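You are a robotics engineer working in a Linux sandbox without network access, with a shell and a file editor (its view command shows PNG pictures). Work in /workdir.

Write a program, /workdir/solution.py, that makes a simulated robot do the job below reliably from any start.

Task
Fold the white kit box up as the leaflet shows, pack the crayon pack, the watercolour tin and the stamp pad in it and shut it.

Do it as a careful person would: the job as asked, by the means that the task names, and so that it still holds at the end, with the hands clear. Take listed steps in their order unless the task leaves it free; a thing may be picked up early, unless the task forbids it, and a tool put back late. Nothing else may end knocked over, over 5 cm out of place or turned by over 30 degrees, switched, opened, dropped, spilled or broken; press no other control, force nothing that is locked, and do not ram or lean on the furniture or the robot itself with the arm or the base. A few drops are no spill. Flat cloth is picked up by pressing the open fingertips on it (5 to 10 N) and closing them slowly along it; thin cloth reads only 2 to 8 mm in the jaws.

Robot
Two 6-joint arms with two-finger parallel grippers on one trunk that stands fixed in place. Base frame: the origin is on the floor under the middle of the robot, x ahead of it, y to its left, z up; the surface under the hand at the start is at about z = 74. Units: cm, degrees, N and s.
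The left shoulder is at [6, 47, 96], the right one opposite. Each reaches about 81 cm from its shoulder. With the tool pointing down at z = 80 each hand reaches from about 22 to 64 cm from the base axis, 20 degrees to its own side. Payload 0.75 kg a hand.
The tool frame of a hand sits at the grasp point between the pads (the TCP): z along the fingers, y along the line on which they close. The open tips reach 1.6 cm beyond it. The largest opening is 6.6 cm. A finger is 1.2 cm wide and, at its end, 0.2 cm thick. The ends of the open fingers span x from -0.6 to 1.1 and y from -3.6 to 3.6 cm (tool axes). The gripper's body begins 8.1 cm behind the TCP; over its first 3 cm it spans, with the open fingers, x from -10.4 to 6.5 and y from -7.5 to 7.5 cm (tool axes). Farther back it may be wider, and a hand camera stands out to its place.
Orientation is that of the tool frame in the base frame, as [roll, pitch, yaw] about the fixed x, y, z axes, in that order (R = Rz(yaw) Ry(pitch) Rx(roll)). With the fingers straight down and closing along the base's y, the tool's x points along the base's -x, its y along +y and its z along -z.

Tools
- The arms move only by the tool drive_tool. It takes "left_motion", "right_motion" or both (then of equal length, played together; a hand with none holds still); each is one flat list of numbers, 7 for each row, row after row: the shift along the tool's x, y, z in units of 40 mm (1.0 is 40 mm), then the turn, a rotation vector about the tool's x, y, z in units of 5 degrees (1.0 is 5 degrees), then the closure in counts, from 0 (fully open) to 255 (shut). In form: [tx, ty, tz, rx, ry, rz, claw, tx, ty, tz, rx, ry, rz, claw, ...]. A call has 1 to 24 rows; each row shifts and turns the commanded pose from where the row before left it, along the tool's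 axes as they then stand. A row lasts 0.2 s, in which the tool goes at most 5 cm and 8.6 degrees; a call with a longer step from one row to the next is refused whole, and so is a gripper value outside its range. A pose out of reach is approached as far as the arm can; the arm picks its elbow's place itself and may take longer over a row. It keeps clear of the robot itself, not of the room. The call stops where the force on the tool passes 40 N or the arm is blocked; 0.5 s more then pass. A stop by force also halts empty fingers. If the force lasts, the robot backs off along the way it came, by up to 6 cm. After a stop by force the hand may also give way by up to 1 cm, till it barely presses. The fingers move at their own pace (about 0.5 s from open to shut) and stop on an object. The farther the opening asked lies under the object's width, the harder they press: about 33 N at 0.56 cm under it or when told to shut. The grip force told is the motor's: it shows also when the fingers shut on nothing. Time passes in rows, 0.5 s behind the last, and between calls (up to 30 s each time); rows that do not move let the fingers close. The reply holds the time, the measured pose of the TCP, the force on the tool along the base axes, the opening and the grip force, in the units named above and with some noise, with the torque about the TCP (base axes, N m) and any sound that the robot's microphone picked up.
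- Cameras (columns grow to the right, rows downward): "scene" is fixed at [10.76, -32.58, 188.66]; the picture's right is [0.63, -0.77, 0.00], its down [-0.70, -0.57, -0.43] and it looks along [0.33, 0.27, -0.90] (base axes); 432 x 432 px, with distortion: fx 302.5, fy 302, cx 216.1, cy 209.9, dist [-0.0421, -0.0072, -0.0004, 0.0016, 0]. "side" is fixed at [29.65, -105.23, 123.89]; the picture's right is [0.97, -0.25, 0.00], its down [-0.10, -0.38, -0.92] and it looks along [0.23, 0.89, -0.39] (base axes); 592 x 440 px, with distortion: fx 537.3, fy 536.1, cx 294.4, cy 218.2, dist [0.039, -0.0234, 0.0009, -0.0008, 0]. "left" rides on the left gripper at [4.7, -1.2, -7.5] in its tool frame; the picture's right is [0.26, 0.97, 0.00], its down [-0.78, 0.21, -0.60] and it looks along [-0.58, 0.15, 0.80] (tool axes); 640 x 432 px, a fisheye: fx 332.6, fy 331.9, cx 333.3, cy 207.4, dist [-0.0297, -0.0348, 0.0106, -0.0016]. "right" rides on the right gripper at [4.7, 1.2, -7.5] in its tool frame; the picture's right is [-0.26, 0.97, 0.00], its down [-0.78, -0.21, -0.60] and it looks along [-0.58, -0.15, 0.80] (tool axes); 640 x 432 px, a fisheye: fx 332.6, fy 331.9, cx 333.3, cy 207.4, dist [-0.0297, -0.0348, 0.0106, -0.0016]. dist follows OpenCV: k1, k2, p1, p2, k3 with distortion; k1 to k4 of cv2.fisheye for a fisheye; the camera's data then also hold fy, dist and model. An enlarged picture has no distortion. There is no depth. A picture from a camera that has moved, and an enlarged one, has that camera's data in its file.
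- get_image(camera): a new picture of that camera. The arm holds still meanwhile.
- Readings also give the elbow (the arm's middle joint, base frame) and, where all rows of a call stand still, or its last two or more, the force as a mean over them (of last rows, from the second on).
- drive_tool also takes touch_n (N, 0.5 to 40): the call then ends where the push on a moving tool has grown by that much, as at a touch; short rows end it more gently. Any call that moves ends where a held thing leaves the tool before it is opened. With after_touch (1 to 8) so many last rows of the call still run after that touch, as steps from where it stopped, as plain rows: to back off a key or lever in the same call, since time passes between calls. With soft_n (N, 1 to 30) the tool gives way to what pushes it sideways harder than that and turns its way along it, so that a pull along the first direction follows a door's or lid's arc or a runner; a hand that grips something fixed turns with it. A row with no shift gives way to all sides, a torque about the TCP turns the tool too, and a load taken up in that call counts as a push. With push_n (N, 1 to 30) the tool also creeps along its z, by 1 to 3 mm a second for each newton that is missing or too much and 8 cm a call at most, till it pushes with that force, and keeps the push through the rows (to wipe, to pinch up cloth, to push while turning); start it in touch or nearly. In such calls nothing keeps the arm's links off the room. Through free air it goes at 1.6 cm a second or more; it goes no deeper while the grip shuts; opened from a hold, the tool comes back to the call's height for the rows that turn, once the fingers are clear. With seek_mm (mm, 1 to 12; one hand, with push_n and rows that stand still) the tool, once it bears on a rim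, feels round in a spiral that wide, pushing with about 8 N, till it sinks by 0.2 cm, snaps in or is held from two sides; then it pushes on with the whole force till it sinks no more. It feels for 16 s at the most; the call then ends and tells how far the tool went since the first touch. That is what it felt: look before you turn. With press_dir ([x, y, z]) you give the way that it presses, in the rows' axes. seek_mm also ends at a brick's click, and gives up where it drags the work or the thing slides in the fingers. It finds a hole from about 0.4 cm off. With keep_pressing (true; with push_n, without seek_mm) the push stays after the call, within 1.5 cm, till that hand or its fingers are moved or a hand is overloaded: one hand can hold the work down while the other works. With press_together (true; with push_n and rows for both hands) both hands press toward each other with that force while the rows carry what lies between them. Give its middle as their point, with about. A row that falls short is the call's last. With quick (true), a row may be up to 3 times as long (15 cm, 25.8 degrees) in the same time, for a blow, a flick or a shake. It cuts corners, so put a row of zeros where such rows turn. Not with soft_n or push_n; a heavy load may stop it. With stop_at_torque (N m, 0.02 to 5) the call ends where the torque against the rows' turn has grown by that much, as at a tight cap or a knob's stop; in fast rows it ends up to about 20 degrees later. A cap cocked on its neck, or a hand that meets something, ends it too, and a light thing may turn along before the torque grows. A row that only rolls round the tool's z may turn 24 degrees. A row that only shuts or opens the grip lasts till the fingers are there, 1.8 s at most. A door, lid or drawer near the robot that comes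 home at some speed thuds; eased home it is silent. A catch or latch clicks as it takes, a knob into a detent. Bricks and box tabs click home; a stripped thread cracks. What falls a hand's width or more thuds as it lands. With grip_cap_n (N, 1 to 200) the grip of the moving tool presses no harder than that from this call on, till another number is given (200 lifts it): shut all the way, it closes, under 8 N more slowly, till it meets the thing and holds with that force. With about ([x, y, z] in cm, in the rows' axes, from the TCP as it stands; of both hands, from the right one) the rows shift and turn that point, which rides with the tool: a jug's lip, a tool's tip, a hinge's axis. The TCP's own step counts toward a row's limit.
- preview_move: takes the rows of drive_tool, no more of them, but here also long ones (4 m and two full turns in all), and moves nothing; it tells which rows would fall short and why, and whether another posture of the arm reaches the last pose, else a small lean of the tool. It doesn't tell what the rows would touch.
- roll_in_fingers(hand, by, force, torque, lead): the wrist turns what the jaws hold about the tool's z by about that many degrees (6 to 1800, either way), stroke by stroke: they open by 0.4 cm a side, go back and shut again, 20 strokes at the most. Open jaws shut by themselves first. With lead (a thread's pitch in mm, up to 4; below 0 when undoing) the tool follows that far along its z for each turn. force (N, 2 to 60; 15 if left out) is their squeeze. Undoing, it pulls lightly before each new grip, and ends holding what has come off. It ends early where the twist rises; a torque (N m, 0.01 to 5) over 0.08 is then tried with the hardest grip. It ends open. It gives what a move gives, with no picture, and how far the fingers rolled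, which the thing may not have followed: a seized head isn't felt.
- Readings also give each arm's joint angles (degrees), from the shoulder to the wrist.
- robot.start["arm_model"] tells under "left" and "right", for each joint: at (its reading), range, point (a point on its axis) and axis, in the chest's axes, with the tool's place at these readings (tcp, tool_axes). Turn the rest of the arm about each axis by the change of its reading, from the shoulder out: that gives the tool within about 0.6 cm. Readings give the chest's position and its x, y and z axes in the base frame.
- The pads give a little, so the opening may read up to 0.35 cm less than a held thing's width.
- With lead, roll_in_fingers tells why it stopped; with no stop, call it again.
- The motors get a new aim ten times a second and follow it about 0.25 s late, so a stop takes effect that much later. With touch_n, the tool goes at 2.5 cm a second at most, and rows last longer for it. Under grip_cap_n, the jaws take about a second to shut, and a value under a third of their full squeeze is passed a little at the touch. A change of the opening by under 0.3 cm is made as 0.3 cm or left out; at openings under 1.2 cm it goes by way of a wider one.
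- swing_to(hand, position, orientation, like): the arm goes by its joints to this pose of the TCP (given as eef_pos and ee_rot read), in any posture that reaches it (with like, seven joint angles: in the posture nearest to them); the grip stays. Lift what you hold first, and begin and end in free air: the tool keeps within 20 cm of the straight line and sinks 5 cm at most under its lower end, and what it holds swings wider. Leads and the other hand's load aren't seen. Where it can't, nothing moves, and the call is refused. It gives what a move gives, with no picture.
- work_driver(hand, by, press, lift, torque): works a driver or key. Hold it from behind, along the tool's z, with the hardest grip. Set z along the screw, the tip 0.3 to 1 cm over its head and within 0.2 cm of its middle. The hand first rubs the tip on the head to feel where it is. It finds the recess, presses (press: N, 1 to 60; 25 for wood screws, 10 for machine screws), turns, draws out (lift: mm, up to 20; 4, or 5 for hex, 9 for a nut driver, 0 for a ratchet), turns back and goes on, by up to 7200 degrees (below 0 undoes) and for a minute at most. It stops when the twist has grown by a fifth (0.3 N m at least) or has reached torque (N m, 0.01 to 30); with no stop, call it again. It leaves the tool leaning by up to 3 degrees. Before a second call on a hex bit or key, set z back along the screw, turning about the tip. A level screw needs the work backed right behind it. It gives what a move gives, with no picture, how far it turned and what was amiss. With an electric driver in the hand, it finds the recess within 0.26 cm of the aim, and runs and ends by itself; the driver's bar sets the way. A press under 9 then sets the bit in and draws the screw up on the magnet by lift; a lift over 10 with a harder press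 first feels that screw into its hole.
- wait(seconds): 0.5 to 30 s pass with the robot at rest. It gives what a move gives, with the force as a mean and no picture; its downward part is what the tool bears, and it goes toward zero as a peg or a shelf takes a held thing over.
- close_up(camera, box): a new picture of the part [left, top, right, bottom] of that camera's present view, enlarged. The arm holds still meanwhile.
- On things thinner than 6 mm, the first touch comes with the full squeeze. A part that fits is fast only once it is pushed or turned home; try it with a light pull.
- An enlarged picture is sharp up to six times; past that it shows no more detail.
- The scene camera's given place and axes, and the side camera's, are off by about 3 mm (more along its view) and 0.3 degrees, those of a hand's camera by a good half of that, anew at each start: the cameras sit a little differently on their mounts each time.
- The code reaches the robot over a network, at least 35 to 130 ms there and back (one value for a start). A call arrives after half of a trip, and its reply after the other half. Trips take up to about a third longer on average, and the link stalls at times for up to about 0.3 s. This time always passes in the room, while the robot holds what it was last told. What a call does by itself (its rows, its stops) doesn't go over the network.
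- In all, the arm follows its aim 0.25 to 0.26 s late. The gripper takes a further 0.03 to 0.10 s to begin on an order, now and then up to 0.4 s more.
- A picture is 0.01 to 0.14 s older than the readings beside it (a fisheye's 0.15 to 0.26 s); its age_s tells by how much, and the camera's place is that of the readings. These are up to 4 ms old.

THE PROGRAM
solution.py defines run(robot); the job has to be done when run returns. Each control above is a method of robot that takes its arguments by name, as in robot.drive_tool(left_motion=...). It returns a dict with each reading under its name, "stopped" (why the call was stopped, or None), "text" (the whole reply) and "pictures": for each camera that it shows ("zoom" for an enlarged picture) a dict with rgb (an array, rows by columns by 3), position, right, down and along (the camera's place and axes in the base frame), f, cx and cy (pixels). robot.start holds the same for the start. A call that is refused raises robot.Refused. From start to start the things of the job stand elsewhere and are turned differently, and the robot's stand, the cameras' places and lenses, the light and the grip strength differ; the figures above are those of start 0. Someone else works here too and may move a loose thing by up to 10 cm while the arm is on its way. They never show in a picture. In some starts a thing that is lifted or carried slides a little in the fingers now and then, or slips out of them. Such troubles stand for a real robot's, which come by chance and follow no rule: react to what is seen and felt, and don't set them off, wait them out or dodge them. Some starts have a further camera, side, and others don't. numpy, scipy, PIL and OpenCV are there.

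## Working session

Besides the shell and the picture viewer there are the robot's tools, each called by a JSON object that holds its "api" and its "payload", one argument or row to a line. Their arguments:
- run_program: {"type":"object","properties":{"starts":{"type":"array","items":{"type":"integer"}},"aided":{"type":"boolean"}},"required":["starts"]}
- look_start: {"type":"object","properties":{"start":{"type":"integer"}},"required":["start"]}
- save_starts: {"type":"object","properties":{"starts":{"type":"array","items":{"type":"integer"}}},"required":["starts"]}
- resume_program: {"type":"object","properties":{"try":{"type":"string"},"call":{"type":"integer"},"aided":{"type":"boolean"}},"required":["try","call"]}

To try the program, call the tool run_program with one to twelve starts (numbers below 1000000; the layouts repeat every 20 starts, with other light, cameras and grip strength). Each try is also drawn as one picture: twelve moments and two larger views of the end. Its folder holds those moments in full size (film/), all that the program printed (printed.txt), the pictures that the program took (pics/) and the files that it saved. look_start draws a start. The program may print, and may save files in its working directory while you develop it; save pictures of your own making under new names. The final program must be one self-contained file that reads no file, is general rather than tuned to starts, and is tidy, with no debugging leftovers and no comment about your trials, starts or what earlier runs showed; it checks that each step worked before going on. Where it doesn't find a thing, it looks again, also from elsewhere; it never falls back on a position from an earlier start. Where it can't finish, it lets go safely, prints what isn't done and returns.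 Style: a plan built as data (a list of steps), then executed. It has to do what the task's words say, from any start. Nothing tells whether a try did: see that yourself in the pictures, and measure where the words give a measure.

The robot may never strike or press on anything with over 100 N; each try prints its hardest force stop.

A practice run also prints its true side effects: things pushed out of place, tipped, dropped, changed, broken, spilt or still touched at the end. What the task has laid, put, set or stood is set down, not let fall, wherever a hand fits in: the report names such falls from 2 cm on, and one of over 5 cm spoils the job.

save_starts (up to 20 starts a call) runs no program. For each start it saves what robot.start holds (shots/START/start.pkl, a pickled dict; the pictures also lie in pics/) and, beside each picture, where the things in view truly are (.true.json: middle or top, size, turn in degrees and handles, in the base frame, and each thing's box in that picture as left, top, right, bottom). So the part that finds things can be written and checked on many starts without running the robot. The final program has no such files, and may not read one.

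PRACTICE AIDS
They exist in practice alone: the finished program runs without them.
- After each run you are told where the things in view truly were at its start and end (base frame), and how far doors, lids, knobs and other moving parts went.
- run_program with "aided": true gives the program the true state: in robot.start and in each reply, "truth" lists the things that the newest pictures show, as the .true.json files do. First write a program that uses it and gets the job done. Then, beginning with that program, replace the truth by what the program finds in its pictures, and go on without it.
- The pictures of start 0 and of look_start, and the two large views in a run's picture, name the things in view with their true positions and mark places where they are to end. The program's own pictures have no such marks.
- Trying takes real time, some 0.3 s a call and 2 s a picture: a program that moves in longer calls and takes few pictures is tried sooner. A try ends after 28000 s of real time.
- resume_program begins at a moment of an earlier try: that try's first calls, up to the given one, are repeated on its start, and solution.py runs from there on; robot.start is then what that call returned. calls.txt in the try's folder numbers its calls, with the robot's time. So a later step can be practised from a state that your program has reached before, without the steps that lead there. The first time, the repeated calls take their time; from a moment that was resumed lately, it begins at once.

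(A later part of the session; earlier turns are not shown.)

```bash
cd /workdir; cat src/c_vision.py
```

```text
# ---------------------------------------------------------------- the eyes
# A state is projected into all pictures, and edges are looked for across each visible stretch of
# its borders. A beam search picks the edges that agree with each other, and so corrects the state,
# the places of the fixed cameras and the readings of the arms together.

FIXED_CAMERAS = ("scene", "side")
CAMERAS = (*FIXED_CAMERAS, *HANDS)
SLOTS = {camera: slice(6 * index, 6 * index + 6) for index, camera in enumerate(CAMERAS)}
# Standard deviations. A fixed camera is off by a shift and a turn, an arm by its six joint angles.
LASTING_ERRORS = np.array([0.3, 0.3, 0.45, 0.3, 0.3, 0.3] * 2 + [0.9, 0.6, 0.6, 2.5, 1.2, 2.5] * 2)
PASSING_ERRORS = np.array([0.02, 0.02, 0.02, 0.02, 0.02, 0.02] * 2 + [0.35, 0.4, 0.35, 0.4, 0.5, 0.5] * 2)
STILL_SPREAD = np.array([1.0, 1.0, 0.4, 2.5, 2.5, 3.0] + [6.0 if crease in ("back", "lid") else 4.0 for crease in CREASES])
MOVED_SPREAD = np.array([1.5, 1.5, 0.8, 4.0, 4.0, 5.0] + [0.5 if crease == "top" else 10.0 for crease in CREASES])
RESTING_SPREAD = np.array([9.0, 9.0, 0.08, 0.3, 0.3, 9.0] + [10.0] * len(CREASES))
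LATCHED_SPREAD = np.array([9.0] * 6 + [0.5 if crease in LATCHED else 10.0 for crease in CREASES])
TIPPED_SPREAD = np.r_[MOVED_SPREAD[:6], np.zeros(len(CREASES))]
GOODS_SPREAD = np.array([1.2, 1.2, 0.5, 1.5, 1.5, 8.0] + [0.01] * 5)
HELD_SPREAD = np.array([1.0, 1.0, 0.8, 8.0, 8.0, 4.0] + [0.01] * 5)
EDGE_NOISE = 0.13
TAP, CHOICES, BEAM = 0.1, 6, 40  # spacing of the samples across a border; edges and hypotheses kept
WORK_AREA = ([25, -42, TABLE], [65, 48, TABLE])
Fit = namedtuple("Fit", "state errors covariance score seen found")


def ramp(values, low, high):
    return np.clip((values - low) / (high - low), 0, 1)


def normed(vectors):
    return vectors / np.linalg.norm(vectors, axis=-1, keepdims=True)


def twists(axes, points):
    """The motions of one degree about each of some lines, as a turn and the origin's shift."""
    return np.radians(np.hstack([axes, np.cross(points, axes)]))


def free_twists(point):
    return np.vstack([np.eye(3, 6, 3), twists(np.eye(3), point)])


def state_twists(state):
    creases = [(state.frame(name)[0] @ [*panel.axis, 0], state.point(name, *panel.pivot))
               for name, panel in state.shape.panels.items() if panel.parent]
    return np.vstack([free_twists(state.middle), twists(*map(np.array, zip(*creases)))])


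def joint_twists(hand, q):
    _, axes, wrist, elbow = forward(hand, q)
    level, forearm = rot(Z, MIRROR[hand] * q[0])[:, 1], unit(wrist - elbow)
    pitch = rot(forearm, MIRROR[hand] * q[3]) @ level
    return twists(np.array([Z * MIRROR[hand], level, level, forearm * MIRROR[hand], pitch, axes[:, 2] * MIRROR[hand]]),
                  np.array([SHOULDER[hand], SHOULDER[hand], elbow, wrist, wrist, wrist]))


def robot_solids(arms):
    """Points that span the convex parts of the robot, with some margin."""
    cube = corners(*[[-1, 1]] * 3)
    solids = [np.vstack([along(a, b, 10.0) for a, b in itertools.combinations(corners(*zip(*STAND)), 2)])]
    for hand in HANDS:
        pose, (wrist, elbow) = arms.reached(hand), forward(hand, arms.read_joints(hand))[2:]
        solids += [(part.points[::3, None] + 0.35 * cube).reshape(-1, 3) @ pose.R.T + pose.p
                   for part in hand_solids(hand, round(pose.opening * 4) / 4)]
        for a, b, radius in ((wrist, elbow, 3.5), (elbow, SHOULDER[hand], 4.5), (SHOULDER[hand], SHOULDER[hand] - Z * 9, 8)):
            solids.append((along(a, b, 8.0)[:, None] + radius * cube).reshape(-1, 3))
    return solids


def pixels(picture, local):
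    """Where points, given in a camera's own axes, lie in its picture."""
    if picture.get("model") == "fisheye":
        radius = np.hypot(local[..., 0], local[..., 1]) + 1e-9
        angle = np.minimum(np.arctan2(radius, local[..., 2]), 1.5)
        scale = angle * np.polyval([*picture["dist"][::-1], 1], angle ** 2) / radius
    else:
        scale = 1 / np.maximum(local[..., 2], 1.0)
    return local[..., :2] * scale[..., None] * [picture["f"], picture.get("fy", picture["f"])] + [picture["cx"], picture["cy"]]


def camera_axes(picture):
    return np.column_stack([picture[axis] for axis in ("right", "down", "along")])


class View:
    """One picture, and the place of its camera."""

    def __init__(self, camera, picture, white, arms, errors):
        self.camera, self.picture = camera, picture
        if camera in HANDS:
            self.q, self.tool = arms.read_joints(camera), arms.read_pose(camera)
        self.locate(errors)
        self.rgb = (cv2.GaussianBlur(picture["rgb"].astype(np.float32), (0, 0), 0.7) + 8) / np.float32(white + 8)
        self.light = np.log(self.rgb.mean(2))
        self.blue = cv2.GaussianBlur(np.log(self.rgb[..., 2] / self.rgb[..., 0]), (0, 0), 0.8)
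        near_robot = np.zeros(self.light.shape, np.uint8)
        for points in robot_solids(arms):
            points = points[(points - self.position) @ self.axes[:, 2] > 1]
            if len(points):
                cv2.fillConvexPoly(near_robot, cv2.convexHull(np.int32(self.pixels(points))), 1)
        dark = (self.light < -2.4) | (near_robot > 0) & (self.light < np.where(np.abs(self.blue) < 0.13, -0.65, -1.7))
        dark = cv2.morphologyEx(np.uint8(dark), cv2.MORPH_OPEN, np.ones((5, 5)))
        self.clear = 1 - np.float32(cv2.dilate(dark, np.ones((7, 7))))

    def locate(self, errors):
        error, place, axes = errors[SLOTS[self.camera]], np.array(self.picture["position"]), camera_axes(self.picture)
        if self.camera in HANDS:
            true = Pose(*forward(self.camera, self.q + error)[:2], 0)
            turn = true.R @ self.tool.R.T
            self.position, self.axes = true.p + turn @ (place - self.tool.p), turn @ axes
            self.twists = joint_twists(self.camera, self.q + error)
        else:
            self.position, self.axes = place + error[:3], from_rotvec(np.radians(error[3:])) @ axes
            self.twists = free_twists(self.position)

    def pixels(self, points):
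        return pixels(self.picture, (points - self.position) @ self.axes)

    def look_for(self, hue):
        """Map what darkens at the thing's edge, what lies around it (1, the table; -1, other things), what
        looks like it and what is in the clear. Card has no hue."""
        if hue is None:
            likeness = ramp(self.light, -0.9, -0.5) * ramp(np.abs(self.blue), 0.16, 0.08)
            maps = self.light, ramp(self.blue, 0.05, 0.2) - ramp(self.blue, -0.25, -0.4), likeness, self.clear
        else:
            hsv = cv2.cvtColor(self.rgb, cv2.COLOR_RGB2HSV)
            likeness = ramp(hsv[..., 1], 0.38, 0.52) * ramp(np.abs(wrap(hsv[..., 0] - hue)), 20, 10) * (self.light > -2.6)
            labels = np.zeros(likeness.shape, np.float32)
            for patch in cv2.findContours(np.uint8(likeness > 0.5), cv2.RETR_EXTERNAL, cv2.CHAIN_APPROX_SIMPLE)[0]:
                cv2.fillConvexPoly(labels, cv2.convexHull(patch), 1)
            likeness = np.maximum(likeness, labels)
            maps = likeness / 2, 1 - likeness, likeness, np.maximum(self.clear, cv2.dilate(likeness, np.ones((5, 5))))
        self.maps = np.float32(np.dstack(maps))

    def sample(self, points):
        spots = np.float32(self.pixels(points)).reshape(-1, points.shape[-2], 2)
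        return np.moveaxis(cv2.remap(self.maps, spots, None, cv2.INTER_LINEAR).reshape(*points.shape[:-1], 4), -1, 0)


def first_hits(state, eye, points):
    """For each panel, where the rays from an eye to some points meet it, as shares of their lengths."""
    axes, origins = map(np.array, zip(*map(state.frame, state.shape.names)))
    eyes, rays = np.einsum("pi,pij->pj", eye - origins, axes)[:, None], (points.reshape(-1, 3) - eye) @ axes
    shares = -eyes[..., 2] / (rays[..., 2] + 1e-9)
    met = state.shape.contain(eyes + shares[..., None] * rays) & (shares > 0)
    return np.where(met, shares, np.inf).reshape(-1, *points.shape[:-1])


Borders = namedtuple("Borders", "owner points across face visible backed")


def visible_borders(state, view, whole=False):
    """The stretches of a state's borders that show as edges in a view."""
    shape = state.shape
    axes, origins = (np.array(part)[shape.owner] for part in zip(*map(state.frame, shape.names)))
    points = shape.stretches @ axes.transpose(0, 2, 1) + origins[:, None]
    outward, normal = np.einsum("sij,sj->si", axes, shape.outward), axes[:, :, 2]
    sight, tangent = normed(points[:, 2] - view.position), normed(points[:, -1] - points[:, 0])
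    across = normed(np.cross(tangent, sight))
    across *= np.sign((across * outward).sum(1))[:, None]
    others = (np.arange(len(shape.names))[:, None] != shape.owner)[..., None]
    hidden = ((first_hits(state, view.position, points - 0.2 * outward[:, None]) < 1) & others).any(0)
    beyond = np.where(others, first_hits(state, view.position, points + 0.25 * across[:, None]), np.inf)
    folded_on = (np.isfinite(beyond) & shape.joined[..., None]).any(0)
    spots, size = view.pixels(points), view.light.shape[::-1]
    visible = ~hidden & ~folded_on & (beyond.min(0) > 0.99) & (whole | ((spots > -40) & (spots < np.add(size, 40))).all(-1))
    keep = (visible.sum(1) >= 2) & (np.abs((tangent * sight).sum(1)) < 0.93)
    # The visible face ends this far from the middle of the card; a negative value leaves the cut in view.
    face = -np.sign((normal * sight).sum(1)) * (normal * across).sum(1)
    face = shape.thickness / 2 * np.where(shape.joined.any(0), 1, face)
    return Borders(*(part[keep] for part in (shape.owner, points, across, face, visible, np.isfinite(beyond).any(0))))


def edge_evidence(borders, view, reach):
    """How much speaks for each stretch's edge at each offset across it, and how much of the stretch is in the clear."""
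    taps = round(reach / TAP) + 8
    offsets = np.abs(borders.face)[:, None] + TAP * np.arange(-taps, taps + 1)
    light, around, _, clear = view.sample(borders.points[:, :, None] + (offsets[..., None] * borders.across[:, None])[:, None])

    def shifted(values, by):
        return np.roll(values, -by, -1)

    outside, foreign = np.maximum(around, 0), np.maximum(-around, 0)
    slope = shifted(light, 1) - shifted(light, -1)
    cut = np.round((borders.face - np.abs(borders.face)) / TAP).astype(int)
    falling = np.take_along_axis(-slope, (np.arange(2 * taps + 1) + cut[:, None])[:, None], -1)
    falling, rising = (np.maximum(step - 0.02, 0) / (np.abs(step) + 0.12) for step in (falling, slope))
    parting = np.clip(shifted(outside, 2) - shifted(outside, -2), 0, 1)
    strength = np.where(borders.backed[..., None], np.where(cut[:, None, None] < 0, 0.6, 0.75) * (falling + rising),
                        0.65 * falling * (1 - shifted(outside, -4)) + 0.55 * parting)
    clear = clear * borders.visible[..., None]
    strength = (strength * (1 - np.minimum(shifted(foreign, -4), shifted(foreign, -7))) - 0.15) * clear
    slants = [sum(shifted(strength[:, row], round(slant * (row - 2) / 2)) for row in range(5)) - 0.06 * abs(slant)
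              for slant in range(-4, 5)]
    return 1.5 * np.max(slants, 0)[:, 8:-8], clear[..., taps].mean(1)


def beam_search(rows, offsets, gains, mean, covariance):
    """The change that best explains the clues. Each has a row that tells how a change moves it, and
    some offsets at which it may lie, with what speaks for each."""
    noises = EDGE_NOISE ** 2 + (0.1 * offsets) ** 2
    means, covariances, scores = mean[None], covariance[None], np.zeros(1)
    for i in np.argsort(-gains[:, 0])[:np.sum(gains[:, 0] > 0.5)]:
        leverage = covariances @ rows[i]
        variance = (leverage @ rows[i])[:, None] + noises[i]
        surprise = offsets[i] - (means @ rows[i])[:, None]
        matched = gains[i] - (surprise ** 2 / variance + np.log(variance / EDGE_NOISE ** 2)) / 2
        foretold = ((matched > 0) & (variance < 2 * noises[i])).any(1)
        options = scores[:, None] + np.c_[matched, np.where(foretold, -np.inf, 0)]
        best = np.argsort(-options, None)[:BEAM]
        parent, choice = np.unravel_index(best[options.flat[best] > options.max() - 12], options.shape)
        gain = leverage[parent] * np.c_[1 / variance, 0 * scores][parent, choice, None]
        means = means[parent] + gain * np.c_[surprise, 0 * scores][parent, choice, None]
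        covariances, scores = covariances[parent] - gain[:, :, None] * leverage[parent, None], options[parent, choice]
    return means[0], covariances[0]


def motion_rows(state, owners, points, directions, camera=None, camera_twists=None):
    """How the state's changes and a camera's errors move points on panels along directions."""
    lines = np.hstack([np.cross(points, directions), directions])
    moved = np.hstack([np.ones((len(owners), 6)), state.shape.carried[owners]])
    errors = np.zeros((len(owners), len(LASTING_ERRORS)))
    if camera:
        errors[:, SLOTS[camera]] = -lines @ camera_twists.T
    return np.hstack([lines @ state_twists(state).T * moved, errors])


def edge_clues(state, view, reach):
    borders = visible_borders(state, view)
    if len(borders.owner):
        evidence = edge_evidence(borders, view, reach)[0]
        peaks = np.where(evidence >= cv2.dilate(evidence, np.ones((1, 5))), evidence, 0)
        taps = np.argsort(-peaks, 1)[:, :CHOICES]
        yield (motion_rows(state, borders.owner, borders.points[:, 2], borders.across, view.camera, view.twists),
               TAP * (taps - evidence.shape[1] // 2), np.take_along_axis(peaks, taps, 1))


def contact_clues(rows, gaps, gain):
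    return rows, np.repeat(gaps[:, None], CHOICES, 1), np.outer(np.full(len(gaps), gain), np.eye(CHOICES)[0])


def table_clues(state):
    """The corners of the base may well lie on the table, where they are close to it."""
    points = np.array([state(*corner) for corner in state.shape.panels["base"].outline])
    return contact_clues(motion_rows(state, [0] * 4, points, np.tile(Z, (4, 1))), TABLE + state.shape.thickness / 2 - points[:, 2], 3.0)


def grip_clues(state, grip, q):
    """A pinched panel lies along the pads."""
    place, axes = forward(grip.hand, q)[:2]
    points, normal = place + np.array([[-2, 0, 1], [2, 0, 1], [0, 0, -1.5]]) @ axes.T, state.frame(grip.panel)[0][:, 2]
    rows = motion_rows(state, [state.shape.names.index(grip.panel)] * 3, points, np.tile(normal, (3, 1)),
                       grip.hand, joint_twists(grip.hand, q))
    return contact_clues(rows, state.local(points, grip.panel)[:, 2], 5.0)


def fit(start, errors, covariance, views, contacts):
    """Fit a state and the errors of cameras and arms to the views, given the covariance of both."""
    state, now, count = start, errors, len(covariance) - len(errors)
    for reach in (3.5, 1.0):
        clues = contacts(state, now)
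        for view in views:
            view.locate(now)
            clues += edge_clues(state, view, reach)
        if not clues:
            return Fit(start, errors, covariance, -np.inf, *np.zeros((2, len(start.shape.names))))
        change, spread = beam_search(*map(np.concatenate, zip(*clues)), np.r_[state.change_to(start), errors - now], covariance)
        state, now = state.changed(change[:count]), now + change[count:]
    tallies = np.zeros((3, len(state.shape.names)))
    for view in views:
        view.locate(now)
        borders = visible_borders(state, view)
        if len(borders.owner):
            evidence, clear = edge_evidence(borders, view, 2 * TAP)
            support, weight = np.maximum(evidence.max(1), 0), clear * np.where(borders.backed.any(1), 0.4, 1)
            for tally, values in zip(tallies, (support - 2.0 * weight, weight, weight * (support > 1.2 * clear))):
                np.add.at(tally, borders.owner, values)
    return Fit(state, now, spread, tallies[0].sum(), *tallies[1:])


def wanting(result, share, panels=slice(None)):
    """Whether less than this share of the borders in plain view has been found in the pictures."""
    return result.found[panels].sum() < share * result.seen[panels].sum() - 0.5


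def likely_places(state, views, middles, headings, count=3):
    """The state moved to those of the given places and headings where it best covers what looks like it."""
    found = []
    for heading in headings:
        turned, scores = state.turned(Z, heading - state.heading, state.middle), 0
        shifts = np.c_[middles - state.middle[:2], np.zeros(len(middles))][:, None]
        inside = turned.points()
        for view in views:
            borders = visible_borders(turned, view, whole=True)
            around = (borders.points[:, 2] + 1.3 * borders.across)[~borders.backed.any(1)]
            scores += view.sample(inside[::len(inside) // 60] + shifts)[2].mean(1) - view.sample(around + shifts)[2].mean(1)
        found.append((scores.max(), turned.changed(np.r_[shifts[scores.argmax(), 0], np.zeros(len(state.angles) + 3)])))
    return [place for _, place in sorted(found, key=lambda option: -option[0])[:count]]


def grid(low, high, spacing):
    return corners(*(along(a, b, spacing) for a, b in zip(low[:2], high)), [0])[:, :2]


class Eyes:
    """Takes the pictures, and keeps what they have told of the cameras and of the arms."""

    def __init__(self, arms):
        self.arms = arms
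        self.fixed = {camera: picture for camera, picture in arms.robot.start["pictures"].items() if camera in FIXED_CAMERAS}
        self.white, self.box = {}, FLAT
        self.errors, self.covariance = np.zeros(len(LASTING_ERRORS)), np.diag(LASTING_ERRORS ** 2)

    def view(self, camera, points, hue):
        if camera in HANDS:
            reply = self.arms.robot.get_image(camera=camera)
        else:
            whole = self.fixed[camera]
            spots = pixels(whole, (points[:, None] + corners(*[[-4, 4]] * 3) - whole["position"]) @ camera_axes(whole))
            window = np.clip([spots.min((0, 1)), spots.max((0, 1))], 0, whole["rgb"].shape[1::-1])
            reply = self.arms.robot.close_up(camera=camera, box=np.int32(window).ravel().tolist())
        picture = next(iter(reply["pictures"].values()))
        if camera not in self.white:
            colours = picture["rgb"].reshape(-1, 3)
            self.white[camera] = np.median(colours[colours.sum(1) >= np.percentile(colours.sum(1), 80)], 0)
        view = View(camera, picture, self.white[camera], self.arms, self.errors)
        view.look_for(hue)
        return view

    def views(self, points, hands, hue=None):
        """With one fixed camera alone, both hands' cameras have to give the depth."""
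        return [self.view(camera, points, hue) for camera in (*self.fixed, *(hands if len(self.fixed) > 1 else HANDS))]

    def fit(self, start, spread, views, contacts=lambda state, errors: []):
        covariance = np.diag(np.r_[spread, PASSING_ERRORS] ** 2)
        covariance[len(spread):, len(spread):] += self.covariance
        return fit(start, self.errors, covariance, views, contacts)

    def learn(self, result):
        """Keep the lasting part of the fitted errors, and tell the arms all of theirs."""
        count = len(self.errors)
        prior = self.covariance + np.diag(PASSING_ERRORS ** 2)
        gain = self.covariance @ np.linalg.inv(prior)
        self.errors = self.errors + gain @ (result.errors - self.errors)
        self.covariance = self.covariance - gain @ (prior - result.covariance[-count:, -count:]) @ gain.T
        self.covariance += np.diag(LASTING_ERRORS / 40) ** 2
        for hand in HANDS:
            self.arms.arm[hand].error = result.errors[SLOTS[hand]]

    def fit_box(self, expected, spread, views, grips, lost):
        """The best fit; where parts of it find no edges, other places and angles are tried as well."""
        def contacts(state, errors):
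            return [table_clues(state), *(grip_clues(state, grip, self.arms.read_joints(grip.hand) + errors[SLOTS[grip.hand]])
                                          for grip in grips)]

        def better(starts, spread=spread):
            return max([best, *(self.fit(start, spread, views, contacts) for start in starts)], key=merit)

        def merit(result):
            return result.score - 2.5 * np.log1p((expected.change_to(result.state) / spread) ** 2).sum()

        def swung():
            return (best.state.folded(back=back, lid=lid) for back in (15, 40, 65, 90) for lid in (10, 35, 60, 90))

        best = self.fit(expected, spread, views, contacts)
        if lost or wanting(best, 0.7):
            middles = grid(expected.middle - 13.5, expected.middle + 13.5, 1.5)
            headings = expected.heading + (np.arange(-180, 180, 6) if lost else np.arange(-42, 43, 6))
            best = better(likely_places(expected, views[:len(self.fixed)], middles, headings))
        if expected.latched and wanting(best, 0.75, BLANK.carried[:, CREASES.index("back")]):
            best = better(swung())
        if wanting(best, 0.8):
            best = better((tipped_back(best.state, by) for by in (-15, 0, 15, 30)), np.maximum(spread, TIPPED_SPREAD))
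        for index, crease in enumerate(CREASES):
            if spread[6 + index] > 1 and wanting(best, 0.65, BLANK.carried[:, index]):
                best = better(best.state.folded({crease: angle}) for angle in range(0, 125, 18))
        return best

    def find_box(self, expected, hands=(), grips=(), lost=False):
        """The box's state near the one expected, or anywhere if it is lost; None if nothing fits."""
        spread = np.minimum(STILL_SPREAD + 0.3 * np.abs(self.box.change_to(expected)), MOVED_SPREAD)
        if expected.latched:
            expected, spread = expected.folded(LATCHED), np.minimum(spread, LATCHED_SPREAD)
        if not grips and expected.tilt < 4:
            expected, spread = expected.placed(*expected.place), np.minimum(spread, RESTING_SPREAD)
        views = self.views(corners(*zip(*WORK_AREA)) if lost else expected.points(), hands)
        best = self.fit_box(expected, spread, views, grips, lost)
        self.last = best, views
        if wanting(best, 0.6) or best.found.sum() < 10:
            return None
        self.learn(best)
        # An angle that the pictures hardly tell keeps its value, so that it cannot creep from look to look.
        change, doubt = expected.change_to(best.state), np.sqrt(np.diag(best.covariance))[:len(spread)]
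        change[6:] *= (np.abs(change) > 2 * doubt ** 2 / spread)[6:]
        self.box = expected.changed(change)
        return self.box

    def find_goods(self, goods, expected=None, hands=(), spread=GOODS_SPREAD):
        """The state of one of the goods, near the one expected or anywhere on the table; None if nothing fits."""
        views = self.views(expected.points() if expected else corners(*zip(*WORK_AREA)), hands, goods.hue)
        starts = [expected] if expected else likely_places(
            block(goods).placed(0, 0, 0, 0.3), views[:len(self.fixed)], grid(*WORK_AREA, 1.5), np.arange(-180, 0, 15))
        best = max((self.fit(start, spread, views) for start in starts), key=lambda result: result.score)
        self.last = best, views
        if wanting(best, 0.6 if expected else 0.45) or best.found.sum() < 4:
            return None
        if hands:
            self.learn(best)
        return best.state
```

```bash
cd /workdir; cat dev/hook.py dev/dry2.py dev/S.py tmp/o1.py dev/T.py
```

```text
# ================================================================ development hook
import sys, pickle, traceback, os, time
np.set_printoptions(suppress=True, linewidth=200, precision=2)
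TRUTH = {'right side': ('near', (-12.06, 0), (-9.4, 0)), 'left side': ('far', (12.06, 0), (9.4, 0)),
         'right front ear': ('near front ear', (-12.05, 10.76), (-12.12, 7.82)), 'right back ear': ('near back ear', (-12.05, -10.76), (-12.12, -7.82)),
         'left front ear': ('far front ear', (12.05, 10.76), (12.12, 7.82)), 'left back ear': ('far back ear', (12.05, -10.76), (12.12, -7.82)),
         'front wall': ('front', (0, 10.82), (0, 8.15)), 'wall top': ('top', (0, 13.8), (0, 13.46)), 'inner wall': ('inner', (0, 16.74), (0, 14.12)),
         'back wall': ('back', (0, -10.82), (0, -8.15)), 'lid': ('lid', (0, -21.14), (0, -13.47)),
         'right lid wing': ('near wing', (-11, -21.47), (-8.95, -21.15)), 'left lid wing': ('far wing', (11, -21.47), (8.95, -21.15))}
SHORT = {n: ''.join(w[0] for w in n.split()).upper() if ' ' in n else n for n in CREASES}


def from_truth(truth, fresh, expected=None):
    a = {**(expected.angles if expected else {}), **{(TRUTH[n][0] if n in TRUTH else 'flap'): t['now'] for n, t in truth.items() if 'now' in t and n in fresh}}
    m = Box([0, 0, 0], np.eye(3), a); A = []; B = []
    def chain(k): return k == 'base' or (any(TRUTH.get(n, [0])[0] == k for n in fresh) and chain(BLANK.panels[k].parent))
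    for n in fresh:
        t = truth[n]
        if n == 'white kit box' and 'centre' in t and t.get('size', [0, 0, 0])[2] < 0.5: A.append(np.zeros(3)); B.append(t['centre'])
        if n in TRUTH:
            k, ce, pv = TRUTH[n]
            if chain(BLANK.panels[k].parent) and 'pivot' in t: A.append(m.point(k, *pv)); B.append(t['pivot'])
            if chain(k) and 'centre' in t: A.append(m.point(k, *ce)); B.append(t['centre'])
    if len(A) < 3: return None
    A = np.array(A); B = np.array(B, float)
    R = Rotation.align_vectors(B - B.mean(0), A - A.mean(0))[0].as_matrix()
    return Box(B.mean(0) - R @ A.mean(0), R, a)


def brief(b, o=None):
    return (f"{np.round(b.middle, 1)} th {b.heading:.0f} up {np.round(np.degrees(np.arcsin(b.axes[2, :2])))} "
            + ' '.join(f'{SHORT[k]}={v:.0f}' for k, v in b.angles.items() if abs(v - (o.angles[k] if o else 0)) > 1.9))


class Spy:
    """counts calls and gathers the truth"""
    def __init__(s, robot):
        s.robot, s.start, s.Refused = robot, robot.start, robot.Refused
        s.n, s.truth, s.fresh, s.shots, s.t = 0, {}, [], [], 0
    def __getattr__(s, tool):
        def call(**k):
            try: r = getattr(s.robot, tool)(**k)
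            except s.Refused as e: print('  REFUSED', tool, str(e)[:200]); raise
            s.n += 1; s.t = r.get('t', s.t)
            if tool in ('get_image', 'close_up'):
                p = dict(next(iter(r['pictures'].values()))); name = f"v{s.n:04d}_{k['camera']}.png"
                if PICTURES: cv2.imwrite(name, p['rgb'][..., ::-1])
                p['rgb'] = name; s.shots.append((k['camera'], p, k.get('box')))
                for t in r.get('truth') or []:
                    n = t['name'].replace('white kit box ', ''); s.truth[n] = t
                    if n not in s.fresh: s.fresh.append(n)
            else:
                s.fresh, s.shots = [], []
                extra = [l for l in r['text'].split('\n') if not re.match(r'(t:|left_|right_|chest|left joints|right joints|stops so far|$)', l)]
                if extra: print(f'  [{s.n}] TXT', ' | '.join(extra)[:200])
            return r
        return call


def hands_line(job, box):
    out = ''
    for h in HANDS:
        r = job.arms.reached(h)
        if hand_gap(h, r, box.points()) < 1.5:
            out += f" | {h[0].upper()} {np.round(box.local(r.tip), 1)} e{np.round(box.axes.T @ (r.tip - job.arms.pose(h).tip), 1)} F{np.round(box.axes.T @ job.arms.readings[h + '_force']).astype(int)} w{job.arms.width(h)}"
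    return out


LOG = []
_see = Job.see


def shoot(job, box, hands):
    for cam in ('scene', 'side'):
        c = job.arms.robot.cams.get(cam)
        if c is None: continue
        P = box.points() if box else np.array([[25, -40, 74], [65, 20, 74], [25, 40, 74], [65, -40, 74.]])
        d = P - c['position']; q = np.c_[d @ c['right'], d @ c['down']] / (d @ c['along'])[:, None] * c['f'] + [c['cx'], c['cy']]
        m = 5 * c['f'] / (d @ c['along']).mean(); H, W = c['rgb'].shape[:2]
        lo, hi = np.clip(q.min(0) - m, 0, [W, H]), np.clip(q.max(0) + m, 0, [W, H])
        job.arms.robot.close_up(camera=cam, box=[int(x) for x in (*lo, *hi)])
    for h in hands: job.arms.robot.get_image(camera=h)


def entry(job, **more):
    spy = job.arms.robot
    LOG.append(dict(n=spy.n, step=STATE['step'], shots=list(spy.shots), truth=dict(spy.truth), fresh=list(spy.fresh), joints={h: job.arms.read_joints(h) for h in HANDS},
                    error={h: job.arms.arm[h].error.copy() for h in HANDS}, grips=[tuple(g) for g in job.grips.values()],
                    readings={k: v for k, v in job.arms.readings.items() if k not in ('pictures', 'truth', 'arm_model')}, **more))
    spy.shots = []


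plain = lambda b: b and (b.middle, b.axes, b.angles)
SHOWN = [None]


def dev_see(job, expected=None, hands=(), lost=False):
    spy = job.arms.robot; expected = expected or job.box
    if type(spy.robot).__name__ == 'Fake':
        job.box = spy.robot.see(expected, lost, job); return job.box
    failure, before = None, freeze({k: v for k, v in vars(job.eyes).items() if k in ('errors', 'covariance', 'box', 'white')})
    try: _see(job, expected, hands, lost)
    except Setback as e: failure = e
    true = from_truth(spy.truth, spy.fresh, job.box) if spy.truth else None
    if MODE == 'truth' and true: job.box, failure = true, None
    caller = sys._getframe(1).f_code.co_name; shown = true or job.box; F = job.eyes.last[0]
    line = f'[{spy.n}] {spy.t:.0f}s {caller}: {brief(shown, SHOWN[0])}{hands_line(job, job.box)}'
    if true:
        bad = {SHORT[k]: round(job.box.angles[k] - v) for k, v in true.angles.items() if abs(job.box.angles[k] - v) > 6}
        off, turn = job.box.middle - true.middle, angle_between(job.box.axes, true.axes)
        if bad or np.linalg.norm(off) > 0.9 or turn > 3: line += f" ## off {np.round(off, 1)} {turn:.0f}d {' '.join(f'{k}{v:+d}' for k, v in bad.items())}"
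    if failure or F.found.sum() < 0.72 * F.seen.sum(): line += f" ## {'LOST' if failure else 'weak'} {F.found.sum():.0f}/{F.seen.sum():.0f}"
    print(line, flush=True); SHOWN[0] = shown
    entry(job, caller=caller, hands=list(hands), lost=lost, true=plain(true), expected=plain(expected), found=plain(job.box), eyes=before)
    if failure: raise failure
    return job.box


_find = Job.find


def goods_truth(goods, t):
    return block(goods).placed(*t['centre'][:2], t['yaw'], t['centre'][2] - goods.size[2] / 2 - TABLE - CARD / 2)


def dev_find(job, goods, expected=None, hands=(), spread=GOODS_SPREAD):
    spy = job.arms.robot
    if type(spy.robot).__name__ == 'Fake':
        job.lying[goods] = expected or goods_truth(goods, spy.robot.truth[goods.name]); return job.lying[goods]
    failure, before = None, freeze({k: v for k, v in vars(job.eyes).items() if k in ('errors', 'covariance', 'box', 'white')})
    try: _find(job, goods, expected, hands, spread)
    except Setback as e: failure = e
    t = spy.truth.get(goods.name); true = t and goods_truth(goods, t); F = job.eyes.last[0]; got = F.state
    print(f'[{spy.n}] {spy.t:.0f}s {goods.name}: {np.round(got.middle, 1)} {got.heading:.0f} in box {np.round(job.box.local(got.middle), 1)} {F.found.sum():.0f}/{F.seen.sum():.0f} views {len(spy.shots)}', 'LOST' if failure else '',
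          f'tilt {t["tilt"]} fresh {goods.name in spy.fresh} off {np.round(got.middle - true.middle, 1)} {wrap(2 * (got.heading - true.heading)) / 2:.0f}' if t else '', f'w{job.arms.width(LEFT)}', flush=True)
    entry(job, caller='find', goods=goods.name, hands=list(hands), true=plain(job.box), expected=plain(expected), found=plain(got), eyes=before)
    if failure: raise failure
    return job.lying[goods]


Job.see, Job.find = dev_see, dev_find
STATE = {'step': 0}


def freeze(x):
    if isinstance(x, Box): return ('Box', x.middle, x.axes, x.angles, next((tuple(g) for g in (TIN, CRAYONS, PAD) if block(g).shape is x.shape), None))
    if isinstance(x, (Pose, Grip)): return (type(x).__name__, *x)
    if isinstance(x, dict): return {(('Goods', *k) if isinstance(k, Goods) else k): freeze(v) for k, v in x.items()}
    return x.copy() if isinstance(x, np.ndarray) else x


def thaw(x):
    if isinstance(x, tuple) and x and isinstance(x[0], str):
        if x[0] == 'Box': return Box(*x[1:4], block(Goods(*x[4])).shape if x[4] else BLANK)
        if x[0] in ('Pose', 'Goods', 'Grip'): return globals()[x[0]](*x[1:])
    if isinstance(x, dict): return {thaw(k): thaw(v) for k, v in x.items()}
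    return x


def mark(job, key):
    spy = job.arms.robot
    MARKS[key] = pickle.loads(pickle.dumps(dict(n=spy.n, truth=spy.truth, cams=spy.cams, arm={h: freeze(vars(a)) for h, a in job.arms.arm.items()}, clicks=job.arms.clicks,
                      readings={k: v for k, v in job.arms.readings.items() if k not in ('pictures', 'truth')},
                      job=freeze({k: v for k, v in vars(job).items() if k not in ('arms', 'eyes')}), eyes=freeze({k: v for k, v in vars(job.eyes).items() if k not in ('arms', 'last', 'fixed')}))))
    print(f'== mark {key} call {spy.n} t {spy.t:.0f}', flush=True)


MARKS = {}


def where():
    tb = sys.exc_info()[2]
    while tb.tb_next: tb = tb.tb_next
    L = tb.tb_frame.f_locals
    print('   ', {k: (np.round(v[-1]) if k == 'q' and v is not None and np.ndim(v) == 2 else v) for k, v in L.items() if k in ('q', 'joints', 'hand', 'needed')}, L['best'][0] if 'best' in L else '')


def run(robot):
    old = sys.stdout; sys.stdout = open('out.txt', 'w'); spy = Spy(robot); t0 = time.time()
    try:
        first = 0
        if RESUME and (robot.start['t'] > 0 or type(robot).__name__ == 'Fake'):
            MARKS.update(pickle.load(open(RESUME[0] + '/marks.pkl', 'rb'))); s = MARKS[RESUME[1]]
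            spy.start = {**s['readings'], 'pictures': s['cams']}; job = Job(spy)
            spy.n, spy.truth, spy.cams, job.arms.clicks = s['n'], s['truth'], s['cams'], s['clicks']
            for h in HANDS: vars(job.arms.arm[h]).update(thaw(s['arm'][h]))
            vars(job).update(thaw(s['job'])); vars(job.eyes).update(thaw(s['eyes']))
            for k in [k for k, v in MARKS.items() if v['n'] > s['n']]: del MARKS[k]
            first = RESUME[1] if isinstance(RESUME[1], int) else len(PLAN)
        else:
            spy.cams = {k: v for k, v in robot.start['pictures'].items() if k in ('scene', 'side')}
            job = Job(spy); start(job)
        for number in range(first, min(len(PLAN), LAST)):
            STATE['step'] = number; mark(job, number); print('==', PLAN[number].name)
            if not carry_out(job, PLAN[number]):
                print('NOT DONE', PLAN[number].name); break
        else:
            if first < min(len(PLAN), LAST): mark(job, min(len(PLAN), LAST))
            if 'extra' in globals(): extra(job)
        print('END', brief(job.box), 'real', round(time.time() - t0))
    except Exception:
        traceback.print_exc(file=sys.stdout, limit=-4); where()
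    finally:
        pickle.dump(MARKS, open('marks.pkl', 'wb')); pickle.dump(LOG, open('log.pkl', 'wb'))
        sys.stdout.close(); sys.stdout = old
"""offline dry run of solution.py (truth build): python3 dev/dry2.py START ; V=1 prints all"""
import sys,os,pickle,json,re,time,importlib.util,numpy as np
from scipy.spatial.transform import Rotation as Rot
spec=importlib.util.spec_from_file_location('sol','/workdir/solution.py'); S=importlib.util.module_from_spec(spec); spec.loader.exec_module(S)
JIT=int(os.environ.get('JIT',0))
class Fake:
    class Refused(Exception): pass
    def __init__(s,n):
        s.start=pickle.load(open(f'/workdir/shots/{n}/start.pkl','rb'))
        T={t['name'].replace('white kit box ',''):t for t in json.load(open(f'/workdir/shots/{n}/pics/000_scene.true.json'))['things']}
        s.box=S.from_truth(T,list(T)); s.truth=T
        s.r={k:v for k,v in s.start.items() if k!='pictures'}
        if S.RESUME: s.r=pickle.load(open(S.RESUME[0]+'/marks.pkl','rb'))[S.RESUME[1]]['readings']
        s.r['text']=''; s.r['stopped']=None; s.n=0; s.worst={}; s.cap=200
    def see(s,expected,lost,job):
        if lost: return s.box
        who=sys._getframe(2).f_code.co_name
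        if who!='dry_step' or not JIT: return expected
        r=np.random.default_rng([JIT,s.n]); a=np.array(list(expected.angles.values()))
        return expected.changed(np.r_[r.normal(0,.8,2),0,0,0,r.normal(0,3),r.normal(0,4,14)*(a>6)*(np.arange(14)!=1)*(1 if a[0]<80 else np.isin(np.arange(14),[3,4,5,9,13]))])
    def put(s,h):
        a=s.job.arms.arm[h]; q=a.q; p,R=S.forward(h,q)[:2]; r=s.r=dict(s.r)
        r[h+'_eef_pos']=list(p); r[h+'_ee_rot']=list(Rot.from_matrix(R).as_euler('xyz',degrees=True)); r[h+'_joint angles']=list(np.insert(q,2,0)); r[h+'_width']=max(a.opening,5.1 if h=='left' and s.cap<100 else 0.3)
    def drive_tool(s,**k):
        s.cap=k.get('grip_cap_n',s.cap); s.n+=1; s.r['t']+=0.5+0.2*max(len(k.get(h+'_motion',[])) for h in S.HANDS)/7
        for h in S.HANDS:
            if h+'_motion' in k:
                for row in np.reshape(k[h+'_motion'],(-1,7)): assert np.linalg.norm(row[:3])<=1.25 and np.linalg.norm(row[3:6])<=1.72,row
                s.put(h)
        return s.r
    def swing_to(s,hand,like,**k): s.job.arms.arm[hand].q=np.delete(like,2); s.put(hand); return s.r
    def wait(s,seconds): s.r['t']+=seconds; return s.r
    def close_up(s,**k): return {'pictures':{'zoom':None}}
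    def get_image(s,camera): return {'pictures':{camera:None}}
f=Fake(sys.argv[1]); init=S.Job.__init__
def grab(j,r): init(j,r); f.job=j
S.Job.__init__=grab; play=S.Arms.play
def check(a,tracks,**o):
    who=[x.function for x in __import__('inspect').stack()[1:5] if x.function not in('move','go')][:2]
    n=len(next(iter(tracks.values()))); w={}
    for i in range(n):
        P={h:S.Pose(*S.forward(h,tracks[h][i][0])[:2],tracks[h][i][1]) if h in tracks else a.pose(h) for h in S.HANDS}
        w['arms']=min(w.get('arms',9),S.arms_gap(P)-1.5)
        for h in tracks:
            w[h+' room']=min(w.get(h+' room',9),S.room_gap(S.hand_points(h,P[h]),S.KEEP_OUT[:3] if 'pack' in who else S.KEEP_OUT)-0.5); w[h+' ease']=min(w.get(h+' ease',9),S.track_ease(np.array([tracks[h][i][0]]))-0.5)
            w[h+' table']=min(w.get(h+' table',9),S.hand_points(h,P[h],S.BODY_ONLY)[:,2].min()-74.7)
    bad={k:round(float(v),1) for k,v in w.items() if v<0}
    if bad: print('  CLOSE',who,bad)
    return play(a,tracks,**o)
S.Arms.play=check
bear=S.Arms.bear
def sinking(a,forces):
    bear(a,forces)
    if sys._getframe(1).f_code.co_name=='push_inner_wall': a.go(S.LEFT,a.pose(S.LEFT).shifted(-0.5*S.Z))
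S.Arms.bear=sinking
def dry_step(job,step):
    if step.place: S.bring(job,step.place,4.5)
    step.action(job,**step.settings)
    if step.action is S.roll_over: job.box=job.box.folded(front=90,top=82,inner=97)
    job.see(); print('   ->',S.brief(job.box),round(f.r['t'])); return True
S.carry_out=dry_step
choose=S.first_easy
def told(options,ease,enough=0.6):
    options=list(options); o=choose(options,ease,enough); e=ease(o); i=[id(x) for x in options].index(id(o))
    if e<enough or (i and isinstance(o,S.Grip)): print('  CHOICE',sys._getframe(2).f_code.co_name,i,tuple(o) if isinstance(o,S.Grip) else '',round(float(e),2),'first',round(float(ease(options[0])),2))
    return o
S.first_easy=told
os.chdir('/workdir/tmp'); S.run(f)
print('\n'.join(l[:200] for l in open('out.txt').read().split('\n') if os.environ.get('V') or not l.startswith('== mark')))
import sys; sys.path.insert(0,'/workdir')
from solution import *
import itertools
EARS=FRONT_EARS+BACK_EARS; PANELS=BLANK.panels
WALLS=dict(near=80,far=80,**{e:82 for e in EARS})
TRAY=dict(near=89,far=89,front=90,top=81,inner=98,back=35,**{e:(90 if 'front' in e else 82) for e in EARS})
def why(hand,way,boxes):
    e,q=best_posture(hand,way)
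    if q is None or e<-5: return 'reach'
    t=follow(hand,way,q)
    return dict(joints=round(e,1),q0=np.round(t[0]).astype(int),q1=np.round(t[-1]).astype(int),room=round(min(room_gap(hand_points(hand,p)) for p in way),1),table=round(min(hand_points(hand,p,BODY_ONLY)[:,2].min()-74 for p in way),1),box=round(min(hand_gap(hand,p,b.points(),BODY_ONLY) for p,b in zip(way,boxes)),1))
def best(f,*grids,n=8):
    out=sorted(((round(float(f(*a)),2),a) for a in itertools.product(*grids)),key=lambda x:-x[0])[:n]
    for o in out: print('  ',o)
    return out
def fingers(hand,way,box,skip=()):
    """gap from fingers to each other panel"""
    out={n:round(float(min(hand_gap(hand,p,box.points([n]),slice(0,2)) for a,b in zip(way,way[1:]) for p in (a,a.toward(b,.5),b))),1) for n in PANELS if n not in skip}
    return {k:v for k,v in out.items() if v<1}
import sys,os; os.environ['OPENBLAS_NUM_THREADS']='1'; sys.path.insert(0,'dev')
from S import *
from multiprocessing import Pool
BASE=FLAT.folded(LATCHED,**{e:90 for e in BACK_EARS})
PERT=[(1,1,4),(-1,-1,-4),(1,-1,-4),(-1,1,4)]
def ease(grip,state,start,fold,leave,over,full=False):
    box=state.placed(*start); h=held(box,[grip]); course=sum(bending(h,grip.panel,over,fold,leave),[])[::1 if full else 2]
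    e=grip_ease(grip,box,course)
    if e>-1:
        others=[n for n in ('flap','near wing','far wing','near','far','near back ear','far back ear') if n!=grip.panel]
        way=way_in(box,grip); e=min(e,*(hand_gap(grip.hand,p,box.points(others),slice(0,2))/.8 for p in (way[0],way[0].toward(way[1],.5),way[1])),
              *(hand_gap(grip.hand,pinch(b,grip).opened(1.),b.points(others),slice(0,2))/.5 for b in course),*(room_gap(b.points())/1.5 for b in course[::2]))
    return e
def make(x,panel,face,lead):
    spot=(x[0],-31.2) if panel=='flap' else (11.4*side_of(panel),x[0])
    return Grip(RIGHT,panel,spot,x[1],face,lead)
def cost(a):
    x,panel,face,lead,states=a; g=make(x,panel,face,lead)
    if not(-6<x[0]<6 if panel=='flap' else -25<x[0]<-19.5) or min(x[2],x[5])<35: return -20
    if abs(wrap(x[1]-{'flap':90,'near wing':0,'far wing':180}[panel]))>52: return -20
    v=[ease(g,s,x[2:5]+np.array(p),x[5:8],x[5:8],115) for s,p in zip(itertools.cycle(states),PERT)]
    return min(v)+.1*np.mean(v)
def search(panel,face,lead,states,x0,gens=14,n=24):
    r=np.random.default_rng(0); m=np.array(x0,float); sd=np.array([1.5,12,2.5,4,14,2.5,4,14]); best=(-99,None)
    for _ in range(gens):
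        X=m+sd*r.normal(size=(n,8)); X[0]=m if best[1] is None else best[1]; c=np.array(P.map(cost,[(x,panel,face,lead,states) for x in X])); o=np.argsort(-c)[:6]
        if c[o[0]]>best[0]: best=(c[o[0]],X[o[0]])
        m=X[o].mean(0); sd=.65*sd+.35*X[o].std(0)*1.2
    print(panel,face,[(s.angles['back'],s.angles['lid']) for s in states],round(best[0],2),best[1].round(1),flush=True)
if __name__=='__main__':
    P=Pool(2)
    for lo,hi in (((17,25),(26,33)),):
      for face in (-1,1):
        st=[BASE.folded({'near wing':64},back=b,lid=l,flap=60) for b,l in (lo,hi,hi,lo)]
        search('far wing',face,10,st,[-20.8,140,43,0,-25,43,0,-25])
    for lo,hi in (((15,18),(22,25)),):
        st=[BASE.folded({'near wing':64},back=b,lid=l,flap=60) for b,l in (lo,hi,hi,lo)]
        search('far wing',-1,10,st,[-20.8,140,43,0,-25,43,0,-25])
    st=[BASE.folded({'near wing':64},back=b,lid=l,flap=12) for b,l in ((17,26),(20,33),(20,33),(17,26))]
    for face in (-1,1): search('far wing',face,10,st,[-23,140,43,0,-25,43,0,-25])
"""compact table: python3 dev/T.py RUN_START STEP 'front,top,...' [every]"""
import sys,pickle,glob,importlib.util,numpy as np
spec=importlib.util.spec_from_file_location('sol','/workdir/solution.py'); S=importlib.util.module_from_spec(spec); spec.loader.exec_module(S)
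np.set_printoptions(suppress=True,linewidth=200,precision=1)
LONG={v:k for k,v in S.SHORT.items()}
def load(name):
    r,s=name.split('_'); return pickle.load(open(glob.glob(f'/workdir/runs/{r}_start{s}')[0]+'/log.pkl','rb'))
def B(p): return p and S.Box(*p)
def tool(e,h): return S.Pose(*S.forward(h,e['joints'][h]+e['error'][h])[:2],e['readings'][h+'_width'])
if __name__=='__main__':
    names=sys.argv[3].split(','); lo,hi=(map(int,sys.argv[4].split('-')) if len(sys.argv)>4 else (0,9999))
    for name in sys.argv[1].split(','):
        print('##',name,' '.join(names)); last=None
        for e in load(name):
            if e['step']!=int(sys.argv[2]) or e['caller']=='find' or not lo<=e['n']<=hi: continue
            t,f=B(e['true']) or B(e['found']),B(e['found'])
            s=' '.join(f"{t.angles[LONG[k]]:.0f}"+(f"({f.angles[LONG[k]]:.0f})" if abs(f.angles[LONG[k]]-t.angles[LONG[k]])>7 else '') for k in names)
            hs=''
            for h in S.HANDS:
                p=tool(e,h)
                if S.hand_gap(h,p,t.points())<1.5: hs+=f" {h[0].upper()}{' '.join(f'{x:.1f}' for x in t.local(p.tip))}"+(f" w{p.opening:.1f}" if p.opening>0.05 else '')
            tilt=np.degrees(np.arcsin(t.axes[2,:2]))
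            line=f"{e['caller'][:4]} {s} |{hs}"+(f" up{np.round(tilt).astype(int)}" if abs(tilt).max()>2 else '')
            if line!=last: print(e['n'],line)
            last=line
```

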